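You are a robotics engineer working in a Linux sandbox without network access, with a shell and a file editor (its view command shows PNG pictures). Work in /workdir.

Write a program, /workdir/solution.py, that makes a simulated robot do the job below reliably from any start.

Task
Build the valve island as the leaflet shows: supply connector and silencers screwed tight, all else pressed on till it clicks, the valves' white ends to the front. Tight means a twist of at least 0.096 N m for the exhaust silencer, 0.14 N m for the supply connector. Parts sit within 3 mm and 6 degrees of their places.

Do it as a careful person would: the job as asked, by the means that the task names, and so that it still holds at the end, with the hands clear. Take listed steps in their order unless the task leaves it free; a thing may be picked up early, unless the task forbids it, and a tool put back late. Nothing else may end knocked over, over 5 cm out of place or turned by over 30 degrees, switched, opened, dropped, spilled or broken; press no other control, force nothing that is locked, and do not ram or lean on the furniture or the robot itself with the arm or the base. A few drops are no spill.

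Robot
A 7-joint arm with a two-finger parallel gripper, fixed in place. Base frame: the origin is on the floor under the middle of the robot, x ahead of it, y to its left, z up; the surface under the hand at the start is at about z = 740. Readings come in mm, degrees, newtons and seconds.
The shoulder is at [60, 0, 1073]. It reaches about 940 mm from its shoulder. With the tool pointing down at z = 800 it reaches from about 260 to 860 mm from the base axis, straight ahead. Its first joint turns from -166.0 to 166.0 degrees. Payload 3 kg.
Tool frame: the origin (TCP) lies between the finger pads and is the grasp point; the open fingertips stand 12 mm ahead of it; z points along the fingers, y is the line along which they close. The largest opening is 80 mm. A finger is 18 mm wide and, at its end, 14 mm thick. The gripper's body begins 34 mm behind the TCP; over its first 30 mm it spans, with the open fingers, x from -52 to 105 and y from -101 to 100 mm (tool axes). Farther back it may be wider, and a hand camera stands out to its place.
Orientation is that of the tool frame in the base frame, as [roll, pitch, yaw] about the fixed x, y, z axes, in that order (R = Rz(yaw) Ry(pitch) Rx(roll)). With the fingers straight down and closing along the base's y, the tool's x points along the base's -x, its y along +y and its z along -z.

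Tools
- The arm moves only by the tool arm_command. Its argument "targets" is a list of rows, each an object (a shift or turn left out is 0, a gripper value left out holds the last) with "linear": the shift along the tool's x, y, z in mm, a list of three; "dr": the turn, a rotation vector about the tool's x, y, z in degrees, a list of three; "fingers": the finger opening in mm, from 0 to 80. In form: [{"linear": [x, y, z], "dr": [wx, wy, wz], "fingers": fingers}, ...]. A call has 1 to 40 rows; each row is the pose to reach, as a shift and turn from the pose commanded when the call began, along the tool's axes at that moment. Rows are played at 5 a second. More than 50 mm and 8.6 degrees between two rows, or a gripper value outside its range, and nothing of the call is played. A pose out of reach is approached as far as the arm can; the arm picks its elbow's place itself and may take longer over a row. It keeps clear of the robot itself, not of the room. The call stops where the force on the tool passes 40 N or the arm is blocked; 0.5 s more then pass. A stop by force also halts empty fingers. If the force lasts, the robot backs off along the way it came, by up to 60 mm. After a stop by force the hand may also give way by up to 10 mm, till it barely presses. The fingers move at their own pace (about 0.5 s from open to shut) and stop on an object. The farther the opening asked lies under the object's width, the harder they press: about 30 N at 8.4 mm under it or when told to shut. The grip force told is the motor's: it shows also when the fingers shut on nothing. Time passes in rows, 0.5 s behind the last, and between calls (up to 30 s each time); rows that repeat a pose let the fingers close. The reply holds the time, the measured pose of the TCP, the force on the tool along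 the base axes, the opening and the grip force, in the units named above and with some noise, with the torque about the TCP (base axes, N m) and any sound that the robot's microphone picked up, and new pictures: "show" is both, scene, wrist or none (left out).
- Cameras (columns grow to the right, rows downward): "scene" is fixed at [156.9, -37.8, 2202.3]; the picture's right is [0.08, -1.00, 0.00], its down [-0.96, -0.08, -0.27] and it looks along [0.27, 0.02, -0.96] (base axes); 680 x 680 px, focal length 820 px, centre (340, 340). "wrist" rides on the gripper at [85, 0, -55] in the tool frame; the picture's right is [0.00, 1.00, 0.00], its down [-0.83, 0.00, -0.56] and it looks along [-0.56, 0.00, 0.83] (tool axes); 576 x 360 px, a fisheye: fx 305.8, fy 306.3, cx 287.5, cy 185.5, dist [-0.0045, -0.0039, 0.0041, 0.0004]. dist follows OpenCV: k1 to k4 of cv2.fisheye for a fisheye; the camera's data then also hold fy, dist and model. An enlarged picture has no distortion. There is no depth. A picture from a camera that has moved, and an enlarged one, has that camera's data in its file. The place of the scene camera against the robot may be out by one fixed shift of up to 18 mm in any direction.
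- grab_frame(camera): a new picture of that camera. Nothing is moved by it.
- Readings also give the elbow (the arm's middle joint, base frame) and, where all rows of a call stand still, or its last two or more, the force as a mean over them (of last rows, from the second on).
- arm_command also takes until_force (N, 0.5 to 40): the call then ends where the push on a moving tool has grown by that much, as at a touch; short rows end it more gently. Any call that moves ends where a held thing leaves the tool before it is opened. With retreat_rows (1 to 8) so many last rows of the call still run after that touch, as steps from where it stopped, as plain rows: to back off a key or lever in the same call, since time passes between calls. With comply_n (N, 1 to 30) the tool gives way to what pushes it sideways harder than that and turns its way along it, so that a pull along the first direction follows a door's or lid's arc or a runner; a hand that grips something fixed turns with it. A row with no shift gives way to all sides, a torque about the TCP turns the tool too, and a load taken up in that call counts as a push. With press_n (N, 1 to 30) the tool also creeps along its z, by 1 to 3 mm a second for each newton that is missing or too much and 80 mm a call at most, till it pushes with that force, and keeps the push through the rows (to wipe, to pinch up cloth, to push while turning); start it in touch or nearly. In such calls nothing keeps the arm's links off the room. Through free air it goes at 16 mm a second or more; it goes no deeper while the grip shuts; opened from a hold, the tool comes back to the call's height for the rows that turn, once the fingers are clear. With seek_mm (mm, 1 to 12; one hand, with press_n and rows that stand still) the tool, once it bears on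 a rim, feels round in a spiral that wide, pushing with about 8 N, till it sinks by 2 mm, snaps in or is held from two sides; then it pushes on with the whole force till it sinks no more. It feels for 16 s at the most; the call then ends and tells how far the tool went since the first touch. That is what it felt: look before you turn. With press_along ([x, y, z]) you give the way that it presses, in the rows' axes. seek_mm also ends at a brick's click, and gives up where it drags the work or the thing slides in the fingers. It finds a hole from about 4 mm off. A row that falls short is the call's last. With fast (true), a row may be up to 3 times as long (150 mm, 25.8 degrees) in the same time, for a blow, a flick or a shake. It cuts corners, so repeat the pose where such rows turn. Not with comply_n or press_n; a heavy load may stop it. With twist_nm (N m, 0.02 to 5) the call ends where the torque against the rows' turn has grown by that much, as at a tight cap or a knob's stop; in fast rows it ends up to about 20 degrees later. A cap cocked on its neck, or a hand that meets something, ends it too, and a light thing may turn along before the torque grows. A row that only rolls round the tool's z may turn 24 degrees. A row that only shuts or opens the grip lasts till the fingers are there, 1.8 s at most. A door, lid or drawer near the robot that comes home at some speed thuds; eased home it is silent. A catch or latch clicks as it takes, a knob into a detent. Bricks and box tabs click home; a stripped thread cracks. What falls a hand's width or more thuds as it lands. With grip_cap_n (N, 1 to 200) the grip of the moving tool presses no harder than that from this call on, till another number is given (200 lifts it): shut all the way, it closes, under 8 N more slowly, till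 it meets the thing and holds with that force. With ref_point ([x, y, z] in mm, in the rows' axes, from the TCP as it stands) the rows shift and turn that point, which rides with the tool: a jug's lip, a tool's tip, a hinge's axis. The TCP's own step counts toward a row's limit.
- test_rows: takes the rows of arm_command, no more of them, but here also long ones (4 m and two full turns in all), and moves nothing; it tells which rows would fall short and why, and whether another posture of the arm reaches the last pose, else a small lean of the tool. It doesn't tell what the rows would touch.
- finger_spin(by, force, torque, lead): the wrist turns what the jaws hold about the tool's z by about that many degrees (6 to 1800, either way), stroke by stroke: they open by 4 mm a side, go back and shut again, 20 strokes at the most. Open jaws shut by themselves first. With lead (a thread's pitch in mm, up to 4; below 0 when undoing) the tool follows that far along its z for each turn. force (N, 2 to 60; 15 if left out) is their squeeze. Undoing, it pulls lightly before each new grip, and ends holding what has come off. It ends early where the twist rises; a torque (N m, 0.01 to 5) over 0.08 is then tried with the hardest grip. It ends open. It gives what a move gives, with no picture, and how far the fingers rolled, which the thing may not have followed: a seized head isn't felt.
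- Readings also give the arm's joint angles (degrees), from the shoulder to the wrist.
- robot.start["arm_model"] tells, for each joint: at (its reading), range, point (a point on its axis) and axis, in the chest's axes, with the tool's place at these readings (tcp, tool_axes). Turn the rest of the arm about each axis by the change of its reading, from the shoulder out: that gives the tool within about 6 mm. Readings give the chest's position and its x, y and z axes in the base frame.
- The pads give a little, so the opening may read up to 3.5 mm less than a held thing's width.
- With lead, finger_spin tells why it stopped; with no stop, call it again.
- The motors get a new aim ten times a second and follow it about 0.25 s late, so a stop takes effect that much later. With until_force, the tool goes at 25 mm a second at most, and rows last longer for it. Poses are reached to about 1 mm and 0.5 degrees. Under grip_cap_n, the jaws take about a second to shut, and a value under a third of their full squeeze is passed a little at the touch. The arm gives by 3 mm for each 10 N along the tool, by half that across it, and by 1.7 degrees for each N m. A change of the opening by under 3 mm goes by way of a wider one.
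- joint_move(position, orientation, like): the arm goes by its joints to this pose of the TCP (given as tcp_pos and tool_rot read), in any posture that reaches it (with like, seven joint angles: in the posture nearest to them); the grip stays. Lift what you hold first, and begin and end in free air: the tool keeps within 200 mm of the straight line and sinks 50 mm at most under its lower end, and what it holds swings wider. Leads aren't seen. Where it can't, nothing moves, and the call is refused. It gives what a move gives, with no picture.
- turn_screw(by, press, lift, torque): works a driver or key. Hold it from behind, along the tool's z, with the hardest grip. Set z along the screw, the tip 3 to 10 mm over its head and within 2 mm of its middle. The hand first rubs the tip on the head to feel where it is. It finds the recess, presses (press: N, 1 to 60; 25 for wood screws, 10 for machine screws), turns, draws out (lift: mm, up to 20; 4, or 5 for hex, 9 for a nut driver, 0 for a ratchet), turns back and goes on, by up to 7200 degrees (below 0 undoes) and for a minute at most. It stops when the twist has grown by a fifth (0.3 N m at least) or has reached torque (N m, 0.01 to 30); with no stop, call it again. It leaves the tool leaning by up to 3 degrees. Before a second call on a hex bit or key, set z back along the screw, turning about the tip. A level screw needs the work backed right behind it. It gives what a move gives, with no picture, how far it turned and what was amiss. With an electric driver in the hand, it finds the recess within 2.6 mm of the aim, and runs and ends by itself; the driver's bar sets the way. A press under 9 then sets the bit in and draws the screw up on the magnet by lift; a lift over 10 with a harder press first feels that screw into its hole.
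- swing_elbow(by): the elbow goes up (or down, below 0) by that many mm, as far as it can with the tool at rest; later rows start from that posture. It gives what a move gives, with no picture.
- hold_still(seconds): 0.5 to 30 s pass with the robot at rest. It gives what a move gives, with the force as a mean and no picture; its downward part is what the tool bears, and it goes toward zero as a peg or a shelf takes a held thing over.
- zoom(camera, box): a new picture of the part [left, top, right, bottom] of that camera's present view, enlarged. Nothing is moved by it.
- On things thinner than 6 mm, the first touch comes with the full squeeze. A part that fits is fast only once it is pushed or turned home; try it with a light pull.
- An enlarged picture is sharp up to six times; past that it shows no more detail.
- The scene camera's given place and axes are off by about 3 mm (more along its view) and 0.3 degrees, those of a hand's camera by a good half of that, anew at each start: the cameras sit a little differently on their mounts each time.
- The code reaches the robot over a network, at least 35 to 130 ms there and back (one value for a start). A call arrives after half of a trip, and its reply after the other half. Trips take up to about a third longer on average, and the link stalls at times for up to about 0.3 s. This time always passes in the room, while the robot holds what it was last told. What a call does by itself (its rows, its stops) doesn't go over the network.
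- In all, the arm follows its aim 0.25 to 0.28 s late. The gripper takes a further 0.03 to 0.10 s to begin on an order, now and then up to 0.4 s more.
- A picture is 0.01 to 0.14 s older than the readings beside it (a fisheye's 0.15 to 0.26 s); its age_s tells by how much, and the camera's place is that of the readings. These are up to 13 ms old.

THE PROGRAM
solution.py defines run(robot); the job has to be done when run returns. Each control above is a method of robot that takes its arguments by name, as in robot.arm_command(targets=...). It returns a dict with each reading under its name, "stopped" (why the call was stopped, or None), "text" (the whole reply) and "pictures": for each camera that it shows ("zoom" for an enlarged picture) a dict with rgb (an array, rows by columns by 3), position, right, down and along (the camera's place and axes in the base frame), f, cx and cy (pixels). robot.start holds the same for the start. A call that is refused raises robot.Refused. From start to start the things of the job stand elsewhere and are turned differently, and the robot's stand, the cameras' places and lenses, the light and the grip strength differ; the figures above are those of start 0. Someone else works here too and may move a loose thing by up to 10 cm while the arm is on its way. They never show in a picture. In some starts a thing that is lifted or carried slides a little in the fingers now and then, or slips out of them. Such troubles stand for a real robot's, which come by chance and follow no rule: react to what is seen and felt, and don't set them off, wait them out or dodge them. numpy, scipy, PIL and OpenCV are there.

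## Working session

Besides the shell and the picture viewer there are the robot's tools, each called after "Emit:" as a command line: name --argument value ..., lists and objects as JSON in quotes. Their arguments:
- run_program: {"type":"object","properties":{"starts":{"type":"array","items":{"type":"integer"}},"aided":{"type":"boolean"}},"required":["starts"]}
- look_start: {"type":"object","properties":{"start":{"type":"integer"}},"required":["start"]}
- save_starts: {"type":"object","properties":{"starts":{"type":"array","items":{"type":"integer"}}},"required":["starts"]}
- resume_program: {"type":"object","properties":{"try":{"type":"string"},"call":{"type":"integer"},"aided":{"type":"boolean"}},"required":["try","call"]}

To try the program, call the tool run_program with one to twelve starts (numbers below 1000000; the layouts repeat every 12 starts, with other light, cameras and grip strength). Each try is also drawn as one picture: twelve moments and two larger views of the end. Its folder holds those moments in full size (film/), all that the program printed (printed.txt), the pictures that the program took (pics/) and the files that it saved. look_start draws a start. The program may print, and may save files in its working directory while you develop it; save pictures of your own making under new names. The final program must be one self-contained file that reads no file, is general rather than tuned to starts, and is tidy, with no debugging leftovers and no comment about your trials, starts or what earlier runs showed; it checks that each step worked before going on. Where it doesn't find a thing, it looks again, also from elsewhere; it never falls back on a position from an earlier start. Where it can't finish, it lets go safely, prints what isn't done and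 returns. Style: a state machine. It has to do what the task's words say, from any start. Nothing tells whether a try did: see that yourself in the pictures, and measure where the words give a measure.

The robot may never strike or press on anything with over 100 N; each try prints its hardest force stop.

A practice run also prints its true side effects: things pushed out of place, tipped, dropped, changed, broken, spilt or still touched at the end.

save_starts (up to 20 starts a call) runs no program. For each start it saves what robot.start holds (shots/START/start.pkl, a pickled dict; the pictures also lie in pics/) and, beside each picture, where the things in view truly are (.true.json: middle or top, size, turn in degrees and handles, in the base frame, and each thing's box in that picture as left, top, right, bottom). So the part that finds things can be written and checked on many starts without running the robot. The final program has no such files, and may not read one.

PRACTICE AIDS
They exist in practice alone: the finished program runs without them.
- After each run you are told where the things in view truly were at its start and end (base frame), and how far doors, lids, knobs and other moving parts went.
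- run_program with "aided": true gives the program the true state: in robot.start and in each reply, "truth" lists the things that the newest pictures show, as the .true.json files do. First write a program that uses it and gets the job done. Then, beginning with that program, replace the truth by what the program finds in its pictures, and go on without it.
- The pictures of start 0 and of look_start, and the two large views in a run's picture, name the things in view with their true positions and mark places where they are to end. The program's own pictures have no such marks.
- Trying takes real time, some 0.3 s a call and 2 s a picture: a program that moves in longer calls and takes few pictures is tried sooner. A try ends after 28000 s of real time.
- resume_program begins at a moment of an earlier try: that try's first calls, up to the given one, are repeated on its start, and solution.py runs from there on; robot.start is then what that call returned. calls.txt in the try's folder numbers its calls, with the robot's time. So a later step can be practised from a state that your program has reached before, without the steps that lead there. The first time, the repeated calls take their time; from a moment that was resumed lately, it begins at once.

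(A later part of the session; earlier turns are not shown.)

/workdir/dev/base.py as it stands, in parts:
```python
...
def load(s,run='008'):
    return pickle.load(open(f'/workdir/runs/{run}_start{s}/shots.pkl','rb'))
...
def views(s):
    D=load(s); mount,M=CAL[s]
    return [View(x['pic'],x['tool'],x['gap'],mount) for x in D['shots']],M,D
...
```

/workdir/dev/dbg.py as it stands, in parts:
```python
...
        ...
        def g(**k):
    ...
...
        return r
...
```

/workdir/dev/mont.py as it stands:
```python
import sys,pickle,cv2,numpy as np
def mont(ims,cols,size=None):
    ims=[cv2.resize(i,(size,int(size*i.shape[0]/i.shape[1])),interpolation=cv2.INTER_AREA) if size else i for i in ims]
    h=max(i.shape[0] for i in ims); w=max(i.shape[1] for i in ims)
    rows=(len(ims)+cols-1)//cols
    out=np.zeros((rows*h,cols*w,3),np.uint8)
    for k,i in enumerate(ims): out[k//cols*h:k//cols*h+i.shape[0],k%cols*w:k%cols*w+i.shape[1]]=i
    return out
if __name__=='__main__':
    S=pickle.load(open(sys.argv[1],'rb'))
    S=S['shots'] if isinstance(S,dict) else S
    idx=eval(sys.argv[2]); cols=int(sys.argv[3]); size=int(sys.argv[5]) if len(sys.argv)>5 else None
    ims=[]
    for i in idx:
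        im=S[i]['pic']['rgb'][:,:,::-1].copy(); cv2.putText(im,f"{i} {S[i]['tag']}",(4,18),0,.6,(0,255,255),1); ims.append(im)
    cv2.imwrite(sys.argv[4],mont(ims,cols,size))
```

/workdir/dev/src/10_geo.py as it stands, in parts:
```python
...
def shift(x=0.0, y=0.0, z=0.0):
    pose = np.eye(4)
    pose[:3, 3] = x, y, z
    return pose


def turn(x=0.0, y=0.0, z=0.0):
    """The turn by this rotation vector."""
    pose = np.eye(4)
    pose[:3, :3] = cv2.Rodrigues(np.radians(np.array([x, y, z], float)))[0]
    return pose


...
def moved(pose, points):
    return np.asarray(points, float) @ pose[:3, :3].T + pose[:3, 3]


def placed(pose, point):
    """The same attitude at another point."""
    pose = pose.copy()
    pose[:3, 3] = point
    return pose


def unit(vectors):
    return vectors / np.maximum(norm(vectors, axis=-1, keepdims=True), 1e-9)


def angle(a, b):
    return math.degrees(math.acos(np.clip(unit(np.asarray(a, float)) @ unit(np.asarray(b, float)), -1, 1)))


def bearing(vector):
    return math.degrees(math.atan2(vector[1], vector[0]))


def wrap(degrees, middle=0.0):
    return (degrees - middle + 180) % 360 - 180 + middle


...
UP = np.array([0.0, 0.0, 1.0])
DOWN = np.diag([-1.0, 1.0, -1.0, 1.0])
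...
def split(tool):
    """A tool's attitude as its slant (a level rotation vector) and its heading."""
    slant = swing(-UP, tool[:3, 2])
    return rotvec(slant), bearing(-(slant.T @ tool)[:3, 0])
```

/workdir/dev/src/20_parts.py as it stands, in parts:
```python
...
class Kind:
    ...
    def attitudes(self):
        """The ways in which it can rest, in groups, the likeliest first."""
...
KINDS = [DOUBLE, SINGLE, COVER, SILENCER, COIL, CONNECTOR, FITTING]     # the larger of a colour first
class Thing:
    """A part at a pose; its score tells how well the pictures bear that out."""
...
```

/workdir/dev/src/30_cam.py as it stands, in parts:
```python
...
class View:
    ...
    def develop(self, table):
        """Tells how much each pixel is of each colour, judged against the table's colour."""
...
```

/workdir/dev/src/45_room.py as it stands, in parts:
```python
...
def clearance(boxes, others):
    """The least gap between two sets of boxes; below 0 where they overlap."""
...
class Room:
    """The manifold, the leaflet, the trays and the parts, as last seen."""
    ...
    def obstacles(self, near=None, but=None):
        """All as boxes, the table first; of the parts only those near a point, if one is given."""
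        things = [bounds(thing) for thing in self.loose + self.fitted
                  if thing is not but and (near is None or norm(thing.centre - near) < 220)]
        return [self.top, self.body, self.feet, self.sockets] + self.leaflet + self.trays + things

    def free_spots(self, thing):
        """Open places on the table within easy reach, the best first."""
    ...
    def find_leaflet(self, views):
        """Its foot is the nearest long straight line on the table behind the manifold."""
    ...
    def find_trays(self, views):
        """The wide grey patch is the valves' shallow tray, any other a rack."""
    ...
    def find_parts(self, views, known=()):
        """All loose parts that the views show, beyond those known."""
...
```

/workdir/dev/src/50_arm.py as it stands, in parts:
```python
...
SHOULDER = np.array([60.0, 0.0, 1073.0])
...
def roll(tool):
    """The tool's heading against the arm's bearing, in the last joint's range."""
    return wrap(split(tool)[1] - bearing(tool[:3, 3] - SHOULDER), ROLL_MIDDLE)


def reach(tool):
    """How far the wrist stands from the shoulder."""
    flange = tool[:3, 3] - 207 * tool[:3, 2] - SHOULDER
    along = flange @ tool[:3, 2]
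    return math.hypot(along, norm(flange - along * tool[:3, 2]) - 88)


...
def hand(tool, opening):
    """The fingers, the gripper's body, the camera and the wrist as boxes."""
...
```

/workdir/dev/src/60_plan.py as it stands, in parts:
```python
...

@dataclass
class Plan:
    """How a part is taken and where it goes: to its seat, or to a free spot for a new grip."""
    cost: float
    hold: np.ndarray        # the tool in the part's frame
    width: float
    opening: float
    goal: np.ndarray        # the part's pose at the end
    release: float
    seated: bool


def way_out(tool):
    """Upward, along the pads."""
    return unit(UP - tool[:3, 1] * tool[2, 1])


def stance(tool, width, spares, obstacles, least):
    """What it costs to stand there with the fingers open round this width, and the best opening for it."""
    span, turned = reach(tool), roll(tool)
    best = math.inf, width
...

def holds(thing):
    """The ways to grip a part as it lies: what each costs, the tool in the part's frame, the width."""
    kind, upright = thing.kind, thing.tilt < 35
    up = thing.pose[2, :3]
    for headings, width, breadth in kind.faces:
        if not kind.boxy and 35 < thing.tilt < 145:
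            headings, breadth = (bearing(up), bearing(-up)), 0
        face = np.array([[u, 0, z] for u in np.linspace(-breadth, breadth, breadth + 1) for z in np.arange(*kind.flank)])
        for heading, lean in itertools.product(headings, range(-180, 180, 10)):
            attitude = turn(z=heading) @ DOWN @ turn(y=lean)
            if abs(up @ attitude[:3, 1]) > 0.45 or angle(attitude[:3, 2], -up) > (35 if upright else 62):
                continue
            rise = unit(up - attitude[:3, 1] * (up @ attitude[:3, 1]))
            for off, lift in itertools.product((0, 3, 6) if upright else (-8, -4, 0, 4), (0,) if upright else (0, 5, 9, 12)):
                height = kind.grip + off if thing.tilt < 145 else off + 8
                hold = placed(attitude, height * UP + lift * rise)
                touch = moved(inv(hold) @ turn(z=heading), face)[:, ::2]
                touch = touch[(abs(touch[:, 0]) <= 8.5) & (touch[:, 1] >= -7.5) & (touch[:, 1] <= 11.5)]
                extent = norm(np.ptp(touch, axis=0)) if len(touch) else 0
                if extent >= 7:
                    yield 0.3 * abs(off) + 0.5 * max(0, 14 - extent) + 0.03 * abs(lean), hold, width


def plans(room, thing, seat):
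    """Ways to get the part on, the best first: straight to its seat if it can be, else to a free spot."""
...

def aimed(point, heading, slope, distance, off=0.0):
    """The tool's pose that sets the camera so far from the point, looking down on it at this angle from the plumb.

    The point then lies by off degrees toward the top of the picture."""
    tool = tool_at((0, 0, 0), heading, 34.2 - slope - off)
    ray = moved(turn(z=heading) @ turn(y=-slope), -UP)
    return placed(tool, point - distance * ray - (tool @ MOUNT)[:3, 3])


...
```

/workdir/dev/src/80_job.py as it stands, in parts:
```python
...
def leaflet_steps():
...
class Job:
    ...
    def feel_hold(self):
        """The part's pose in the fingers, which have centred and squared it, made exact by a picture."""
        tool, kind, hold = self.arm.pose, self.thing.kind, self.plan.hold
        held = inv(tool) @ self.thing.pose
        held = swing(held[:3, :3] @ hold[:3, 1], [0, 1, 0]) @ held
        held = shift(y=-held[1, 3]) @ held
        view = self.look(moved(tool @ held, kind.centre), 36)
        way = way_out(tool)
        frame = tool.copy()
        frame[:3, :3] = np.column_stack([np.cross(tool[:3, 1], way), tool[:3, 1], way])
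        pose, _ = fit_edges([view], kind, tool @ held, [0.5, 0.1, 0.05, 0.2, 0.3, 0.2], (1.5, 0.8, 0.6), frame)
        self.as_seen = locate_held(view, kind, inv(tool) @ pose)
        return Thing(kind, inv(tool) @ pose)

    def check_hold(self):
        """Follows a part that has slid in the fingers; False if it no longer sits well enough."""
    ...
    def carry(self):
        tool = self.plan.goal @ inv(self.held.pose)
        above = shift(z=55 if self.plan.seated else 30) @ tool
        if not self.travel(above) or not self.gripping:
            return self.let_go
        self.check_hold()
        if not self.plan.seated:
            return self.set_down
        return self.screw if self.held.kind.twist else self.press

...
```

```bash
    return min(c, key=lambda t: norm(np.array(t['centre']) - point)) if c else None
def _err(th):
    t = _true(th.kind, th.centre)
    if not t: return ''
    sy = th.kind.symmetry
    dy = (bearing(th.pose[:3, 0]) - t['yaw'] - 90 + sy / 2) % sy - sy / 2 if th.kind.boxy else 0
    return f"err{_f(th.centre - t['centre'])} dyaw {dy:.1f} tilt {th.tilt:.1f}/{t['tilt']}"
class _Robot:
    def __init__(s, r): s._r = r; s.start = r.start; s.Refused = r.Refused
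    def __getattr__(s, n):
        f = getattr(s._r, n)
        def g(**k):
            rep = f(**k); _S['t'] = rep.get('time_s', _S['t']); j = _S['job']
            if n == 'zoom':
                _S['truth'] = rep.get('truth'); p = dict(rep['pictures']['zoom']); p['rgb'] = cv2.imencode('.png', p['rgb'])[1]
                _S['shots'].append(dict(tag=_S['state'], pic=p, tool=j.arm.pose.copy(), gap=j.arm.gap, truth=rep.get('truth'), t=_S['t'], mount=j.mount,
                    kind=j.step and j.step.kind.name, held=j.held and j.held.pose, thing=j.thing and j.thing.pose, hold=j.plan and j.plan.hold, M=j.room and j.room.manifold, table=j.table_colour))
            elif n == 'test_rows':
                if 'would fall short' in rep: _log('   short:', rep['would fall short'][:90])
            elif rep.get('stopped') or rep.get('heard') or n == 'finger_spin' or 'seek_mm' in k or 'press_n' in k:
                _log('   >', n[:4], {a: b for a, b in k.items() if a not in ('targets', 'press_along')}, '|', (rep.get('stopped') or '')[:70], '|', rep.get('heard', ''), '| p', rep['tcp_pos'], 'F', rep['wrist_force'], 'T', rep['torque'], 'gap', rep['finger_gap'], rep.get('fingers rolled', ''), rep['text'][-230:] if 'seek_mm' in k else '')
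            return rep
        return g
def _wrap(name, after=None, state=True):
    f = getattr(Job, name)
    def g(j, *a, **k):
        if state: _S['state'] = name
        c = time.process_time(); r = f(j, *a, **k)
        extra = after(j, r, *a) if after else ''
        if extra is not None: _log(name, '->', getattr(r, '__name__', r if isinstance(r, bool) else ''), f'({time.process_time() - c:.1f}s #{len(_S["shots"])})', extra)
        return r
    g.__name__ = name
    setattr(Job, name, g)
def _inM(j, p): return _f(moved(inv(j.room.manifold), p))
def _off(j):
    e = inv(j.plan.goal) @ j.arm.pose @ j.held.pose; M = j.room.manifold[:3, :3].T @ j.plan.goal[:3, :3]
    return f"off {_f(M @ e[:3, 3], 2)} rot {_f(M @ rotvec(e))} F {_f(j.arm.force)} gap {j.arm.gap}"
def _heldtxt(j, th):
    return f"held c{_f(th.centre, 2)} r{_f(rotvec(th.pose @ j.plan.hold))} s{th.score:.2f}"
for _n in ('find_manifold', 'survey', 'search', 'pick', 'carry', 'press', 'screw', 'set_down', 'let_go', 'confirm', 'inspect'): _wrap(_n)
_wrap('calibrate', lambda j, r: f"M {_f(j.room.manifold[:3, 3], 2)} {bearing(j.room.manifold[:3, 0]):.2f} mount {_f((inv(MOUNT) @ j.mount)[:3, 3], 2)}")
_wrap('take_stock', lambda j, r: ' '.join(f"{t.kind.name[:4]}{t.score:.2f}" for t in j.room.loose) + f" n={len(j.room.loose)}")
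_wrap('next_step', lambda j, r: j.step and f"=== {j.step.kind.name} {j.step.place} try {j.step.tries}")
_wrap('examine', lambda j, r: f"{_inM(j, j.thing.centre)} tilt {j.thing.tilt:.0f} s{j.thing.score:.2f} {_err(j.thing)} loose {len(j.room.loose)}")
def _plan(j, r):
    p = j.plan
    if r.__name__ != 'pick': return ''
    a, b = j.thing.pose @ p.hold, p.goal @ p.hold
    return f"cost {p.cost:.1f} seated {p.seated} w {p.width} open {p.opening} rel {p.release} at {_f(p.hold[:3, 3])} lean {angle(p.hold[:3, 2], -UP):.0f} roll {roll(a):.0f}/{roll(b):.0f} reach {reach(a):.0f}/{reach(b):.0f}"
_wrap('choose_grip', _plan)
_wrap('feel_hold', lambda j, r: f"{_heldtxt(j, r)} pre {_f(moved(inv(j.arm.pose), j.thing.centre), 2)} free {_heldtxt(j, j.as_seen)} gap {j.arm.gap} F {_f(j.arm.force)} {_err(Thing(r.kind, j.arm.pose @ r.pose))}", False)
_lh = locate_held
def locate_held(*a):
    _S['lh'] = _lh(*a); return _S['lh']
_wrap('check_hold', lambda j, r: f"seen {_heldtxt(j, _S['lh'])} {'SLID' if j.as_seen is _S['lh'] else ''} {_err(Thing(j.held.kind, j.arm.pose @ j.held.pose))}", False)
for _n in ('line_up', 'sink', 'feel_in'): _wrap(_n, lambda j, r, *a: _off(j), False)
_wrap('seen_seated', lambda j, r, v, st: f"{_f(np.array(_inM(j, r.pose[:3, 3])) - st.foot)} s{r.score:.2f} {_err(r)}" if r else 'NOT SEEN', False)
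def run(robot):
    t0 = time.time(); j = Job(_Robot(robot)); _S['job'] = j
    try: j.run()
    finally:
        pickle.dump(_S['shots'], open('shots.pkl', 'wb'))
        print('\n' * 3 + ' ' * 1400); print('real', round(time.time() - t0), 'sim', round(_S['t']), 'done', sum(s.done for s in j.steps), 'tries', [s.tries for s in j.steps])
E
cat > dev/mk.sh <<'E'
cd /workdir; cat dev/src/*.py dev/dbg.py $@ > solution.py; python3 -c "import solution"
E
sh dev/mk.sh
cat > dev/c9.py <<'E'
exec(open('/workdir/dev/base.py').read())
for s in eval(sys.argv[1]):
    V,M,D=views(s); V=V[5:13]
    tab=np.median(np.concatenate([v.rgb[100:300].reshape(-1,3) for v in V[:4]]),0)
    for v in V: v.develop(tab)
    R=Room(M); R.find_leaflet(V); R.find_trays(V); R.loose=R.find_parts(V); out=[]; t0=time.time()
    for st in leaflet_steps():
        seat=M@shift(*st.foot); th=min((t for t in R.loose if t.kind is st.kind),key=lambda t:norm(t.centre-seat[:3,3]))
        vp=viewpoints(R,th); p=next(plans(R,th,seat),None)
        if p is None: out.append(st.kind.name[:4]+':NONE')
        elif not p.seated or p.cost>14 or not vp or angle(p.hold[:3,2],-UP)>1: out.append(f"{st.kind.name[:4]}:{'D' if p.seated else 'R'} c{p.cost:.0f} l{angle(p.hold[:3,2],-UP):.0f} w{p.width}/{p.opening}/{p.release} h{p.hold[2,3]:.0f} r{reach(th.pose@p.hold):.0f}"+('' if vp else ' NOVIEW'))
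        R.loose.remove(th); R.fitted.append(Thing(st.kind,seat))
    print(s,f'{time.time()-t0:.0f}s',' | '.join(out))
E
(python3 dev/c9.py "range(12,18)" > /tmp/o1 2>&1 & python3 dev/c9.py "range(18,24)" > /tmp/o2 2>&1; wait; cat /tmp/o1 /tmp/o2)
```

```text
12 6s sole:NONE | sole:D c14 l0 w18/34/21 h38 r355 | sole:D c14 l20 w18/34/21 h32 r673 | hose:D c8 l10 w14/30/24 h25 r668
13 7s sole:NONE | sole:D c12 l10 w18/34/21 h32 r573
14 6s hose:D c8 l10 w14/30/24 h28 r688 | hose:D c14 l30 w14/30/24 h28 r679
15 7s sole:R c5 l20 w24/40/40 h32 r677 | sole:D c10 l10 w18/34/28 h32 r705 | hose:D c6 l10 w14/30/24 h28 r675
16 6s sole:R c4 l10 w24/40/40 h32 r618
17 6s hose:D c10 l10 w14/30/24 h25 r665
18 6s sing:D c6 l10 w48/64/58 h27 r690 | sole:R c4 l20 w24/40/40 h35 r628
19 5s supp:NONE | sole:NONE | hose:NONE | hose:D c6 l10 w14/30/24 h28 r666
20 7s blan:NONE | sole:R c1 l0 w24/40/40 h32 r651
21 6s supp:R c14 l60 w23/39/39 h26 r680 | sole:D c12 l10 w18/34/21 h32 r673 | hose:D c10 l10 w14/30/24 h25 r680 | hose:D c11 l20 w14/30/20 h28 r678
22 6s sole:D c15 l20 w18/34/21 h32 r684 | sole:R c6 l30 w24/40/40 h32 r678 | hose:D c6 l10 w14/30/24 h28 r677
23 6s sole:D c17 l20 w18/34/21 h32 r695
```

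```bash
cd /workdir; cat > dev/c10.py <<'E'
exec(open('/workdir/dev/base.py').read())
if not os.path.exists('dev/rooms.pkl'):
    out={}
    for s in range(12,24):
        V,M,D=views(s); V=V[5:13]
        tab=np.median(np.concatenate([v.rgb[100:300].reshape(-1,3) for v in V[:4]]),0)
        for v in V: v.develop(tab)
        R=Room(M); R.find_leaflet(V); R.find_trays(V); L=R.find_parts(V)
        out[s]=(M,R.leaflet,R.trays,[(t.kind.name,t.pose) for t in L])
    pickle.dump(out,open('dev/rooms.pkl','wb'))
RO=pickle.load(open('dev/rooms.pkl','rb')); KN={k.name:k for k in KINDS}
def room(s):
    M,l,t,L=RO[s]; R=Room(M); R.leaflet,R.trays=l,t; R.loose=[Thing(KN[n],p) for n,p in L]; return R,M
if __name__=='__main__':
  for s in eval(sys.argv[1]):
    R,M=room(s); out=[]
    for st in leaflet_steps():
        seat=M@shift(*st.foot); th=min((t for t in R.loose if t.kind is st.kind),key=lambda t:norm(t.centre-seat[:3,3]))
        p=next(plans(R,th,seat),None)
        if p is None:
            H=list(holds(th)); ob=R.obstacles(th.centre,th)
            rows=sorted(((round(clearance(hand(th.pose@h,w+7),ob),1),round(reach(th.pose@h)),round(roll(th.pose@h)),w,round(angle((th.pose@h)[:3,2],-UP))) for c,h,w in H if reach(th.pose@h)<725),reverse=True)
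            print(s,st.kind.name,moved(inv(M),th.centre).round(),'r',round(norm((th.centre-SHOULDER)[:2])),'yaw',round(wrap(bearing(th.pose[:3,0])-bearing(th.centre-SHOULDER))),'tilt',round(th.tilt),len(H),rows[:5],len(R.free_spots(th)))
        elif not p.seated or p.cost>12: out.append(f"{st.kind.name[:4]}:{'D' if p.seated else 'R'} c{p.cost:.0f} l{angle(p.hold[:3,2],-UP):.0f} w{p.width}/{p.opening}/{p.release} h{p.hold[2,3]:.0f} r{reach(th.pose@p.hold):.0f}")
        R.loose.remove(th); R.fitted.append(Thing(st.kind,seat))
    if len(sys.argv)>2: print(s,' | '.join(out))
E
python3 dev/c10.py "[12,13,19,20]"
```

```text
12 solenoid coil [-72. 106. -13.] r 464 yaw 108 tilt 0 84 [(-4.0, 387, 198, 24, 0), (-4.0, 387, 108, 18, 0), (-4.0, 387, 18, 24, 0), (-4.0, 387, -72, 18, 0), (-4.1, 359, 198, 24, 10)] 16
13 solenoid coil [119.  44. -13.] r 650 yaw 136 tilt 0 84 [(0.3, 516, 136, 18, 30), (-0.6, 517, 136, 18, 30), (-1.5, 518, 136, 18, 30), (-5.3, 529, 136, 18, 20), (-5.3, 529, -44, 18, 20)] 13
19 supply connector [ -91. -458.  -18.] r 730 yaw 179 tilt 90 235 [(6.1, 651, 89, 23, 10), (6.1, 651, -91, 23, 10), (5.2, 650, 89, 23, 0), (5.2, 650, -91, 23, 0), (4.5, 654, 89, 23, 20)] 15
19 solenoid coil [133. 412. -13.] r 870 yaw 84 tilt 0 84 [(23.1, 709, 174, 24, 30), (20.1, 710, 174, 24, 30), (19.6, 709, -6, 24, 30), (17.1, 711, 174, 24, 30), (16.6, 710, -6, 24, 30)] 16
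19 hose fitting [-66.  62. -14.] r 580 yaw -49 tilt 0 504 [(-0.5, 535, -4, 14, 10), (-0.6, 502, 176, 14, 0), (-0.6, 502, -4, 14, 0), (-0.6, 501, 176, 14, 0), (-0.6, 501, 176, 14, 0)] 16
20 blanking cover [119. -73. -21.] r 719 yaw -123 tilt 0 84 [(-6.5, 613, -33, 48, 10), (-6.7, 639, -33, 48, 0), (-7.0, 614, -33, 48, 10), (-7.6, 614, -33, 48, 10), (-7.7, 639, -33, 48, 0)] 13
```

```bash
cd /workdir; python3 - <<'E'
p='dev/src/60_plan.py'; s=open(p).read()
a=s.index("@dataclass\nclass Plan"); b=s.index("def way_out")
s=s[:a]+'''@dataclass
class Grip:
    cost: float
    hold: np.ndarray        # the tool in the part's frame
    width: float            # of the part between the pads
    skew: float             # by how much more it stands out, if it is taken askew
    opening: float = 0.0


@dataclass
class Plan:
    """How a part is taken and where it goes: to its seat, or to a free spot for a new grip."""
    cost: float
    grip: Grip
    goal: np.ndarray        # the part's pose at the end
    release: float
    seated: bool


'''+s[b:]
a=s.index("def holds"); b=s.index("def aimed")
s=s[:a]+'''def grips(thing, awkward):
    """The ways to grip a part as it lies; the awkward ones are off its middle or askew."""
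    kind, upright = thing.kind, thing.tilt < 35
    up = thing.pose[2, :3]
    asides = (-4.5, 0, 4.5) if awkward else (0,)
    skews = (-26, -13, 0, 13, 26) if awkward and kind.boxy else (0,)
    places = list(itertools.product((0, 3, 6), (0,)) if upright else itertools.product((-8, -4, 0, 4), (0, 5, 9, 12)))
    for headings, width, breadth in kind.faces:
        if not kind.boxy and 35 < thing.tilt < 145:
            headings, breadth = (bearing(up), bearing(-up)), 0
        face = np.array([[u, 0, z] for u in np.linspace(-breadth, breadth, breadth + 1) for z in np.arange(*kind.flank)])
        for heading, lean in itertools.product(headings, range(-180, 180, 10)):
            attitude = turn(z=heading) @ DOWN @ turn(y=lean)
            if abs(up @ attitude[:3, 1]) > 0.45 or angle(attitude[:3, 2], -up) > (42 if upright else 62):
                continue
            rise = unit(up - attitude[:3, 1] * (up @ attitude[:3, 1]))
            for (off, lift), aside in itertools.product(places, asides):
                height = kind.grip + off if thing.tilt < 145 else off + 8
                hold = placed(attitude, height * UP + lift * rise + aside * np.cross(rise, attitude[:3, 1]))
                touch = moved(inv(hold) @ turn(z=heading), face)[:, ::2]
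                touch = touch[(abs(touch[:, 0]) <= 8.5) & (touch[:, 1] >= -7.5) & (touch[:, 1] <= 11.5)]
                extent = norm(np.ptp(touch, axis=0)) if len(touch) else 0
                cost = 0.3 * abs(off) + 0.5 * max(0, 14 - extent) + 0.03 * abs(lean) + 0.4 * abs(aside)
                for skew in skews if extent >= 7 else ():
                    if not skew or width < 30:
                        slope = math.radians(abs(skew))
                        wider = width / math.cos(slope) + (18 + 2 * abs(aside)) * math.tan(slope) - width
                        about = shift(*kind.centre) @ turn(*up * skew) @ shift(*-kind.centre)
                        yield Grip(cost + 0.3 * abs(skew), about @ hold, width, wider)


def seatings(room, thing, seat, picks):
    """The plans that bring the part straight to its seat. What is screwed must be held on the tool's axis."""
    kind, around = thing.kind, room.obstacles(seat[:3, 3], thing)
    fit = [grip for grip in picks if not grip.skew and angle(grip.hold[:3, 2], -UP) < (1 if kind.twist else 31)
           and not (kind.twist and norm(grip.hold[:2, 3]) > 0.5)]
    for grip in fit[:80]:
        spins = range(0, 360, kind.symmetry) if kind.boxy else np.arange(-90, 91, 30) - split(grip.hold)[1]
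        for goal in (seat @ turn(z=spin) for spin in spins):
            strain, release = stance(goal @ grip.hold, grip.width, (10, 6, 3), around, 0.2)
            yield Plan(grip.cost + strain + 0.1 * angle(grip.hold[:3, 2], -UP), grip, goal, release, True)


def relays(room, thing, picks, rests):
    """The plans that set the part down on a free spot, in one of these attitudes."""
    for spot in room.free_spots(thing)[:2]:
        around = room.obstacles(spot, thing)
        for rest in rests:
            fit = [grip for grip in picks if abs((rest @ grip.hold)[2, 1]) < 0.1
                   and angle((rest @ grip.hold)[:3, 2], -UP) < 62]
            for grip, yaw in itertools.product(fit[:70], range(-180, 180, 30)):
                goal = placed(room.manifold, spot) @ turn(z=yaw) @ rest
                goal = shift(z=room.table - Thing(thing.kind, goal).lowest) @ goal
                strain, release = stance(goal @ grip.hold, grip.width + grip.skew, (16,), around, 1.5)
                yield Plan(grip.cost + strain + 0.01 * abs(yaw) * thing.kind.boxy, grip, goal, release, False)


def plans(room, thing, seat):
    """Ways to get the part on, the best first: to its seat if it can be, else upright to a free spot, else there at all."""
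    def best(options, count, limit=math.inf):
        return sorted((plan for plan in options if plan.cost < limit), key=lambda plan: plan.cost)[:count]

    around = room.obstacles(thing.centre, thing)
    for awkward in (False, True):
        picks = list(grips(thing, awkward))
        for grip in picks:
            strain, grip.opening = stance(thing.pose @ grip.hold, grip.width + grip.skew, (16, 11, 7), around, 1.5)
            grip.cost += strain
        picks = best(picks, 1000)
        yield from best(seatings(room, thing, seat, picks), 12, 30)
        yield from best(relays(room, thing, picks, [turn()]), 40)
    if thing.tilt > 35:
        yield from best(relays(room, thing, picks, [turn(x=90), turn(x=-90), turn(y=90), turn(y=-90)]), 40)


'''+s[b:]
open(p,'w').write(s)
import re
for p in ('dev/src/80_job.py','dev/dbg.py','dev/c10.py'):
    s=open(p).read()
    s=re.sub(r'\b(plan|p)\.(hold|width|opening)\b',r'\1.grip.\2',s)
    s=s.replace("return -4.5 < self.arm.gap - self.plan.grip.width < 5","return -4.5 < self.arm.gap - self.plan.grip.width < 5 + self.plan.grip.skew")
    s=s.replace("H=list(holds(th))","H=[(g.cost,g.hold,g.width) for g in grips(th,True)]")
    s=s.replace("h{p.grip.hold[2,3]:.0f}","at{p.grip.hold[:3,3].round()} k{p.grip.skew:.0f} s{angle((th.pose@p.grip.hold)[:3,2],-UP):.0f}")
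    open(p,'w').write(s)
p='dev/src/80_job.py'; s=open(p).read()
s=s.replace("""        held = inv(tool) @ self.thing.pose
""","""        held = inv(tool) @ self.thing.pose
        if self.plan.grip.skew:
            return Thing(kind, held)
""")
s=s.replace("""        self.check_hold()
        if not self.plan.seated:""","""        if not self.plan.grip.skew:
            self.check_hold()
        if not self.plan.seated:""")
open(p,'w').write(s)
p='dev/dbg.py'; s=open(p).read()
s=s.replace("free {_heldtxt(j, j.as_seen)}","free {'' if j.plan.grip.skew else _heldtxt(j, j.as_seen)}")
open(p,'w').write(s)
E
(python3 dev/c10.py "range(12,18)" v > /tmp/o1 2>&1 & python3 dev/c10.py "range(18,24)" v > /tmp/o2 2>&1; wait; cat /tmp/o1 /tmp/o2); sh dev/mk.sh
```

```text
12 sole:R c11 l0 w24/55.87122646268279/55.87122646268279 at[ 2.  4. 32.] k16 s0 r384 | sole:D c14 l0 w18/34.0/21 at[ 0.  0. 38.] k0 s0 r355 | sole:D c14 l20 w18/34.0/21 at[ 0.  0. 32.] k0 s20 r673
13 sole:R c13 l40 w18/34.0/34.0 at[ 0.  0. 38.] k0 s40 r507 | sole:D c12 l10 w18/34.0/21 at[ 0.  0. 32.] k0 s10 r573
14 hose:D c14 l30 w14/30.0/24 at[ 0.  0. 28.] k0 s30 r679
15 sole:R c5 l20 w24/40.0/40.0 at[ 0.  0. 32.] k0 s20 r677
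16 sole:R c3 l10 w24/40.0/40.0 at[ 0.  0. 32.] k0 s10 r618
17 sole:D c14 l0 w18/34.0/21 at[ 0.  0. 38.] k0 s0 r346
18 sole:R c4 l20 w24/40.0/40.0 at[ 0.  0. 35.] k0 s20 r628
19 supp:R c7 l90 w23/39.0/39.0 at[-0.  9. 18.] k0 s0 r650 | sole:R c12 l40 w24/40.0/40.0 at[ 0.  0. 32.] k0 s40 r699
20 blan:R c14 l0 w18/49.19561481983166/49.19561481983166 at[ 4. -2. 26.] k15 s0 r635 | sole:R c1 l0 w24/40.0/40.0 at[ 0.  0. 32.] k0 s0 r651
21 supp:R c14 l60 w23/39.0/39.0 at[ 0.  9. 26.] k0 s30 r680
22 sole:D c15 l20 w18/34.0/21 at[ 0.  0. 32.] k0 s20 r684 | sole:R c6 l30 w24/40.0/40.0 at[ 0.  0. 32.] k0 s30 r678
23 sole:D c17 l20 w18/34.0/21 at[ 0.  0. 32.] k0 s20 r695
```

Emit:
run_program --starts '[24,33]' --aided true

```text
start 24: the program ran to its end; ended at 1384 s after 1916 calls; force stops 4, the hardest at 55 N; side effects: vi single1 on the floor; picture: runs/010_start24/film.png
truly, at the start (base frame, mm): double valve middle [569.0, 340.0, 764.0], turned -90.0 degrees; single valve middle [569.0, 382.0, 761.0], turned 90.0 degrees; blanking cover middle [635.0, 501.0, 749.0], turned -101.0 degrees; single valve middle [569.0, 256.0, 761.0], turned -90.0 degrees; double valve middle [569.0, 298.0, 764.0], turned 90.0 degrees; solenoid coil middle [790.0, 355.0, 757.0], turned -60.0 degrees; hose fitting middle [735.0, -387.0, 755.0], turned 63.0 degrees; solenoid coil middle [514.0, 96.0, 757.0], turned 28.0 degrees; hose fitting middle [706.0, -323.0, 755.0], turned -131.0 degrees; solenoid coil middle [477.0, 160.0, 757.0], turned -6.0 degrees; hose fitting middle [736.0, -262.0, 755.0], turned -33.0 degrees; solenoid coil middle [484.0, -84.0, 757.0], turned -1.0 degrees; hose fitting middle [686.0, -31.0, 755.0], turned 142.0 degrees; exhaust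 silencer middle [555.0, -221.0, 771.0], turned -70.0 degrees; exhaust silencer middle [576.0, -277.0, 771.0], turned -70.0 degrees; supply connector middle [611.0, -485.0, 760.0], turned -3.0 degrees
truly, at the end (base frame, mm): double valve middle [586.0, -78.0, 789.0], turned -90.0 degrees; single valve middle [-330.0, -282.0, 24.0], turned -32.0 degrees; blanking cover middle [586.0, -10.0, 779.0], turned -91.0 degrees; single valve middle [586.0, 24.0, 786.0], turned -90.0 degrees; double valve middle [586.0, 58.0, 789.0], turned -90.0 degrees; solenoid coil middle [626.0, -78.0, 787.0], turned 90.0 degrees; hose fitting middle [735.0, -387.0, 755.0], turned 63.0 degrees; solenoid coil middle [626.0, 58.0, 788.0], turned -90.0 degrees; hose fitting middle [545.0, -44.0, 776.0], turned -130.0 degrees; solenoid coil middle [626.0, -44.0, 788.0], turned 90.0 degrees; hose fitting middle [545.0, 24.0, 776.0], turned -32.0 degrees; solenoid coil middle [626.0, 24.0, 787.0], turned -90.0 degrees; hose fitting middle [545.0, 58.0, 776.0], turned 143.0 degrees; exhaust silencer middle [616.0, -132.0, 784.0], turned -55.0 degrees; exhaust silencer middle [558.0, -132.0, 784.0], turned -53.0 degrees; supply connector middle [586.0, 112.0, 780.0], turned 64.0 degrees
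mm and 
  1371    short: row 1, 2, 3, 4, 5 (row 1: joint 1 at its end (1 is at the shoulder); short by 42.0 mm and 
  1371    short: row 1, 2, 3, 4, 5 (row 1: joint 1 at its end (1 is at the shoulder); short by 42.0 mm and 
  1371    short: row 1, 2, 3, 4 (row 1: joint 1 at its end (1 is at the shoulder); short by 85.0 mm and 13.
  1371    short: row 1, 2, 3 (row 1: joint 1 at its end (1 is at the shoulder); short by 85.0 mm and 11.0 d
  1371    short: row 1, 2, 3, 4 (row 1: joint 1 at its end (1 is at the shoulder); short by 39.0 mm and 10.
  1371    short: row 1, 2, 3, 4 (row 1: joint 1 at its end (1 is at the shoulder); short by 38.0 mm and 15.
  1371    short: row 1, 2, 3, 4, 5 (row 1: joint 1 at its end (1 is at the shoulder); short by 25.0 mm and 
  1371    short: row 1, 2, 3, 4, 5 (row 1: joint 1 at its end (1 is at the shoulder); short by 42.0 mm and 
  1371 choose_grip -> next_step (4.9s #187) 
  1384 inspect ->  (0.1s #188) 
Not done: single valve on station 4, hose fitting on station 5



                                                                                                                                                                                                                                                                                                                                                                                                                                                                                                                                                                                                                                                                                                                                                                                                                                                                                                                                                                                                                                                                                                                                                                                                                                                                                                                                                                                                                                         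               
real 2005 sim 1384 done 14 tries [1, 1, 1, 1, 1, 14, 1, 1, 2, 1, 1, 3, 1, 1, 1, 12]

start 33: the program ran to its end; ended at 1890 s after 1094 calls; force stops 0; side effects: none; picture: runs/010_start33/film.png
truly, at the start (base frame, mm): double valve middle [350.0, 681.0, 764.0], turned -61.0 degrees; single valve middle [188.0, 699.0, 756.0], turned -127.0 degrees; blanking cover middle [432.0, 660.0, 754.0], turned 86.0 degrees; single valve middle [391.0, 608.0, 761.0], turned -61.0 degrees; double valve middle [371.0, 644.0, 764.0], turned 119.0 degrees; solenoid coil middle [479.0, 365.0, 757.0], turned 82.0 degrees; hose fitting middle [721.0, 340.0, 755.0], turned 105.0 degrees; solenoid coil middle [402.0, 394.0, 757.0], turned -168.0 degrees; hose fitting middle [559.0, 559.0, 755.0], turned 93.0 degrees; solenoid coil middle [318.0, 466.0, 757.0], turned -71.0 degrees; hose fitting middle [720.0, 428.0, 755.0], turned 140.0 degrees; solenoid coil middle [680.0, 478.0, 757.0], turned -78.0 degrees; hose fitting middle [804.0, 329.0, 755.0], turned 106.0 degrees; exhaust silencer middle [646.0, 252.0, 762.0], turned 85.0 degrees; exhaust silencer middle [746.0, 147.0, 771.0], turned -69.0 degrees; supply connector middle [852.0, 32.0, 752.0], turned -23.0 degrees
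truly, at the end (base frame, mm): double valve middle [611.0, 359.0, 789.0], turned -46.0 degrees; single valve middle [587.0, 383.0, 786.0], turned -45.0 degrees; blanking cover middle [563.0, 407.0, 779.0], turned -45.0 degrees; single valve middle [539.0, 431.0, 786.0], turned -45.0 degrees; double valve middle [515.0, 455.0, 789.0], turned -44.0 degrees; solenoid coil middle [543.0, 484.0, 788.0], turned 135.0 degrees; hose fitting middle [531.0, 206.0, 747.0], turned 135.0 degrees; solenoid coil middle [615.0, 412.0, 788.0], turned 135.0 degrees; hose fitting middle [486.0, 427.0, 775.0], turned 63.0 degrees; solenoid coil middle [639.0, 387.0, 787.0], turned -45.0 degrees; hose fitting middle [510.0, 402.0, 776.0], turned 6.0 degrees; solenoid coil middle [567.0, 460.0, 787.0], turned -45.0 degrees; hose fitting middle [804.0, 329.0, 755.0], turned 106.0 degrees; exhaust silencer middle [670.0, 342.0, 784.0], turned -120.0 degrees; exhaust silencer middle [629.0, 301.0, 784.0], turned -57.0 degrees; supply connector middle [477.0, 494.0, 780.0], turned 49.0 degrees
ck (1.5s #274) cost 7.7 seated False w 14 open 30.0 rel 30.0 at [0.0, 9.0, 25.0] lean 90 roll 21/21 reach 449/449
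  1876 feel_hold ->  (0.1s #276) held c[9.51, -0.04, 8.85] r[0.0, -0.1, -0.0] s1.00 pre [9.69, -0.71, 8.85] free held c[8.79, -0.22, 9.4] r[0.1, -1.1, -0.2] s0.58 gap 12.8 F [-0.1, 0.1, -0.0] err[0.3, 0.5, -0.2] dyaw 0.0 tilt 90.0/90
  1878 pick -> carry (0.2s #276) 
  1880 check_hold ->  (0.1s #277) seen held c[8.91, -0.36, 9.22] r[0.2, -0.5, -0.4] s0.62  err[0.0, 0.2, -0.4] dyaw 0.0 tilt 90.0/90
  1880 carry -> set_down (0.1s #277) 
  1885    > arm_ {'until_force': 3} | stopped in row 8: the force on the tool changed by as much as was aske |  | p [538.2, 212.5, 755.3] F [0.3, 0.1, 0.6] T [-0.02, 0.01, -0.01] gap 12.8  
  1885 sink ->  (0.0s #277) off [-0.36, 0.35, -0.86] rot [-0.0, -0.1, -0.0] F [0.3, 0.1, 0.6] gap 12.8
  1888 set_down -> next_step (0.0s #277) 
  1890 inspect ->  (0.1s #278) 
Not done: solenoid coil on station 2, hose fitting on station 4, hose fitting on station 5



                                                                                                                                                                                                                                                                                                                                                                                                                                                                                                                                                                                                                                                                                                                                                                                                                                                                                                                                                                                                                                                                                                                                                                                                                                                                                                                                                                                                                                                        
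real 2301 sim 1890 done 13 tries [2, 1, 1, 1, 1, 1, 1, 1, 1, 12, 1, 1, 1, 1, 12, 12]
```

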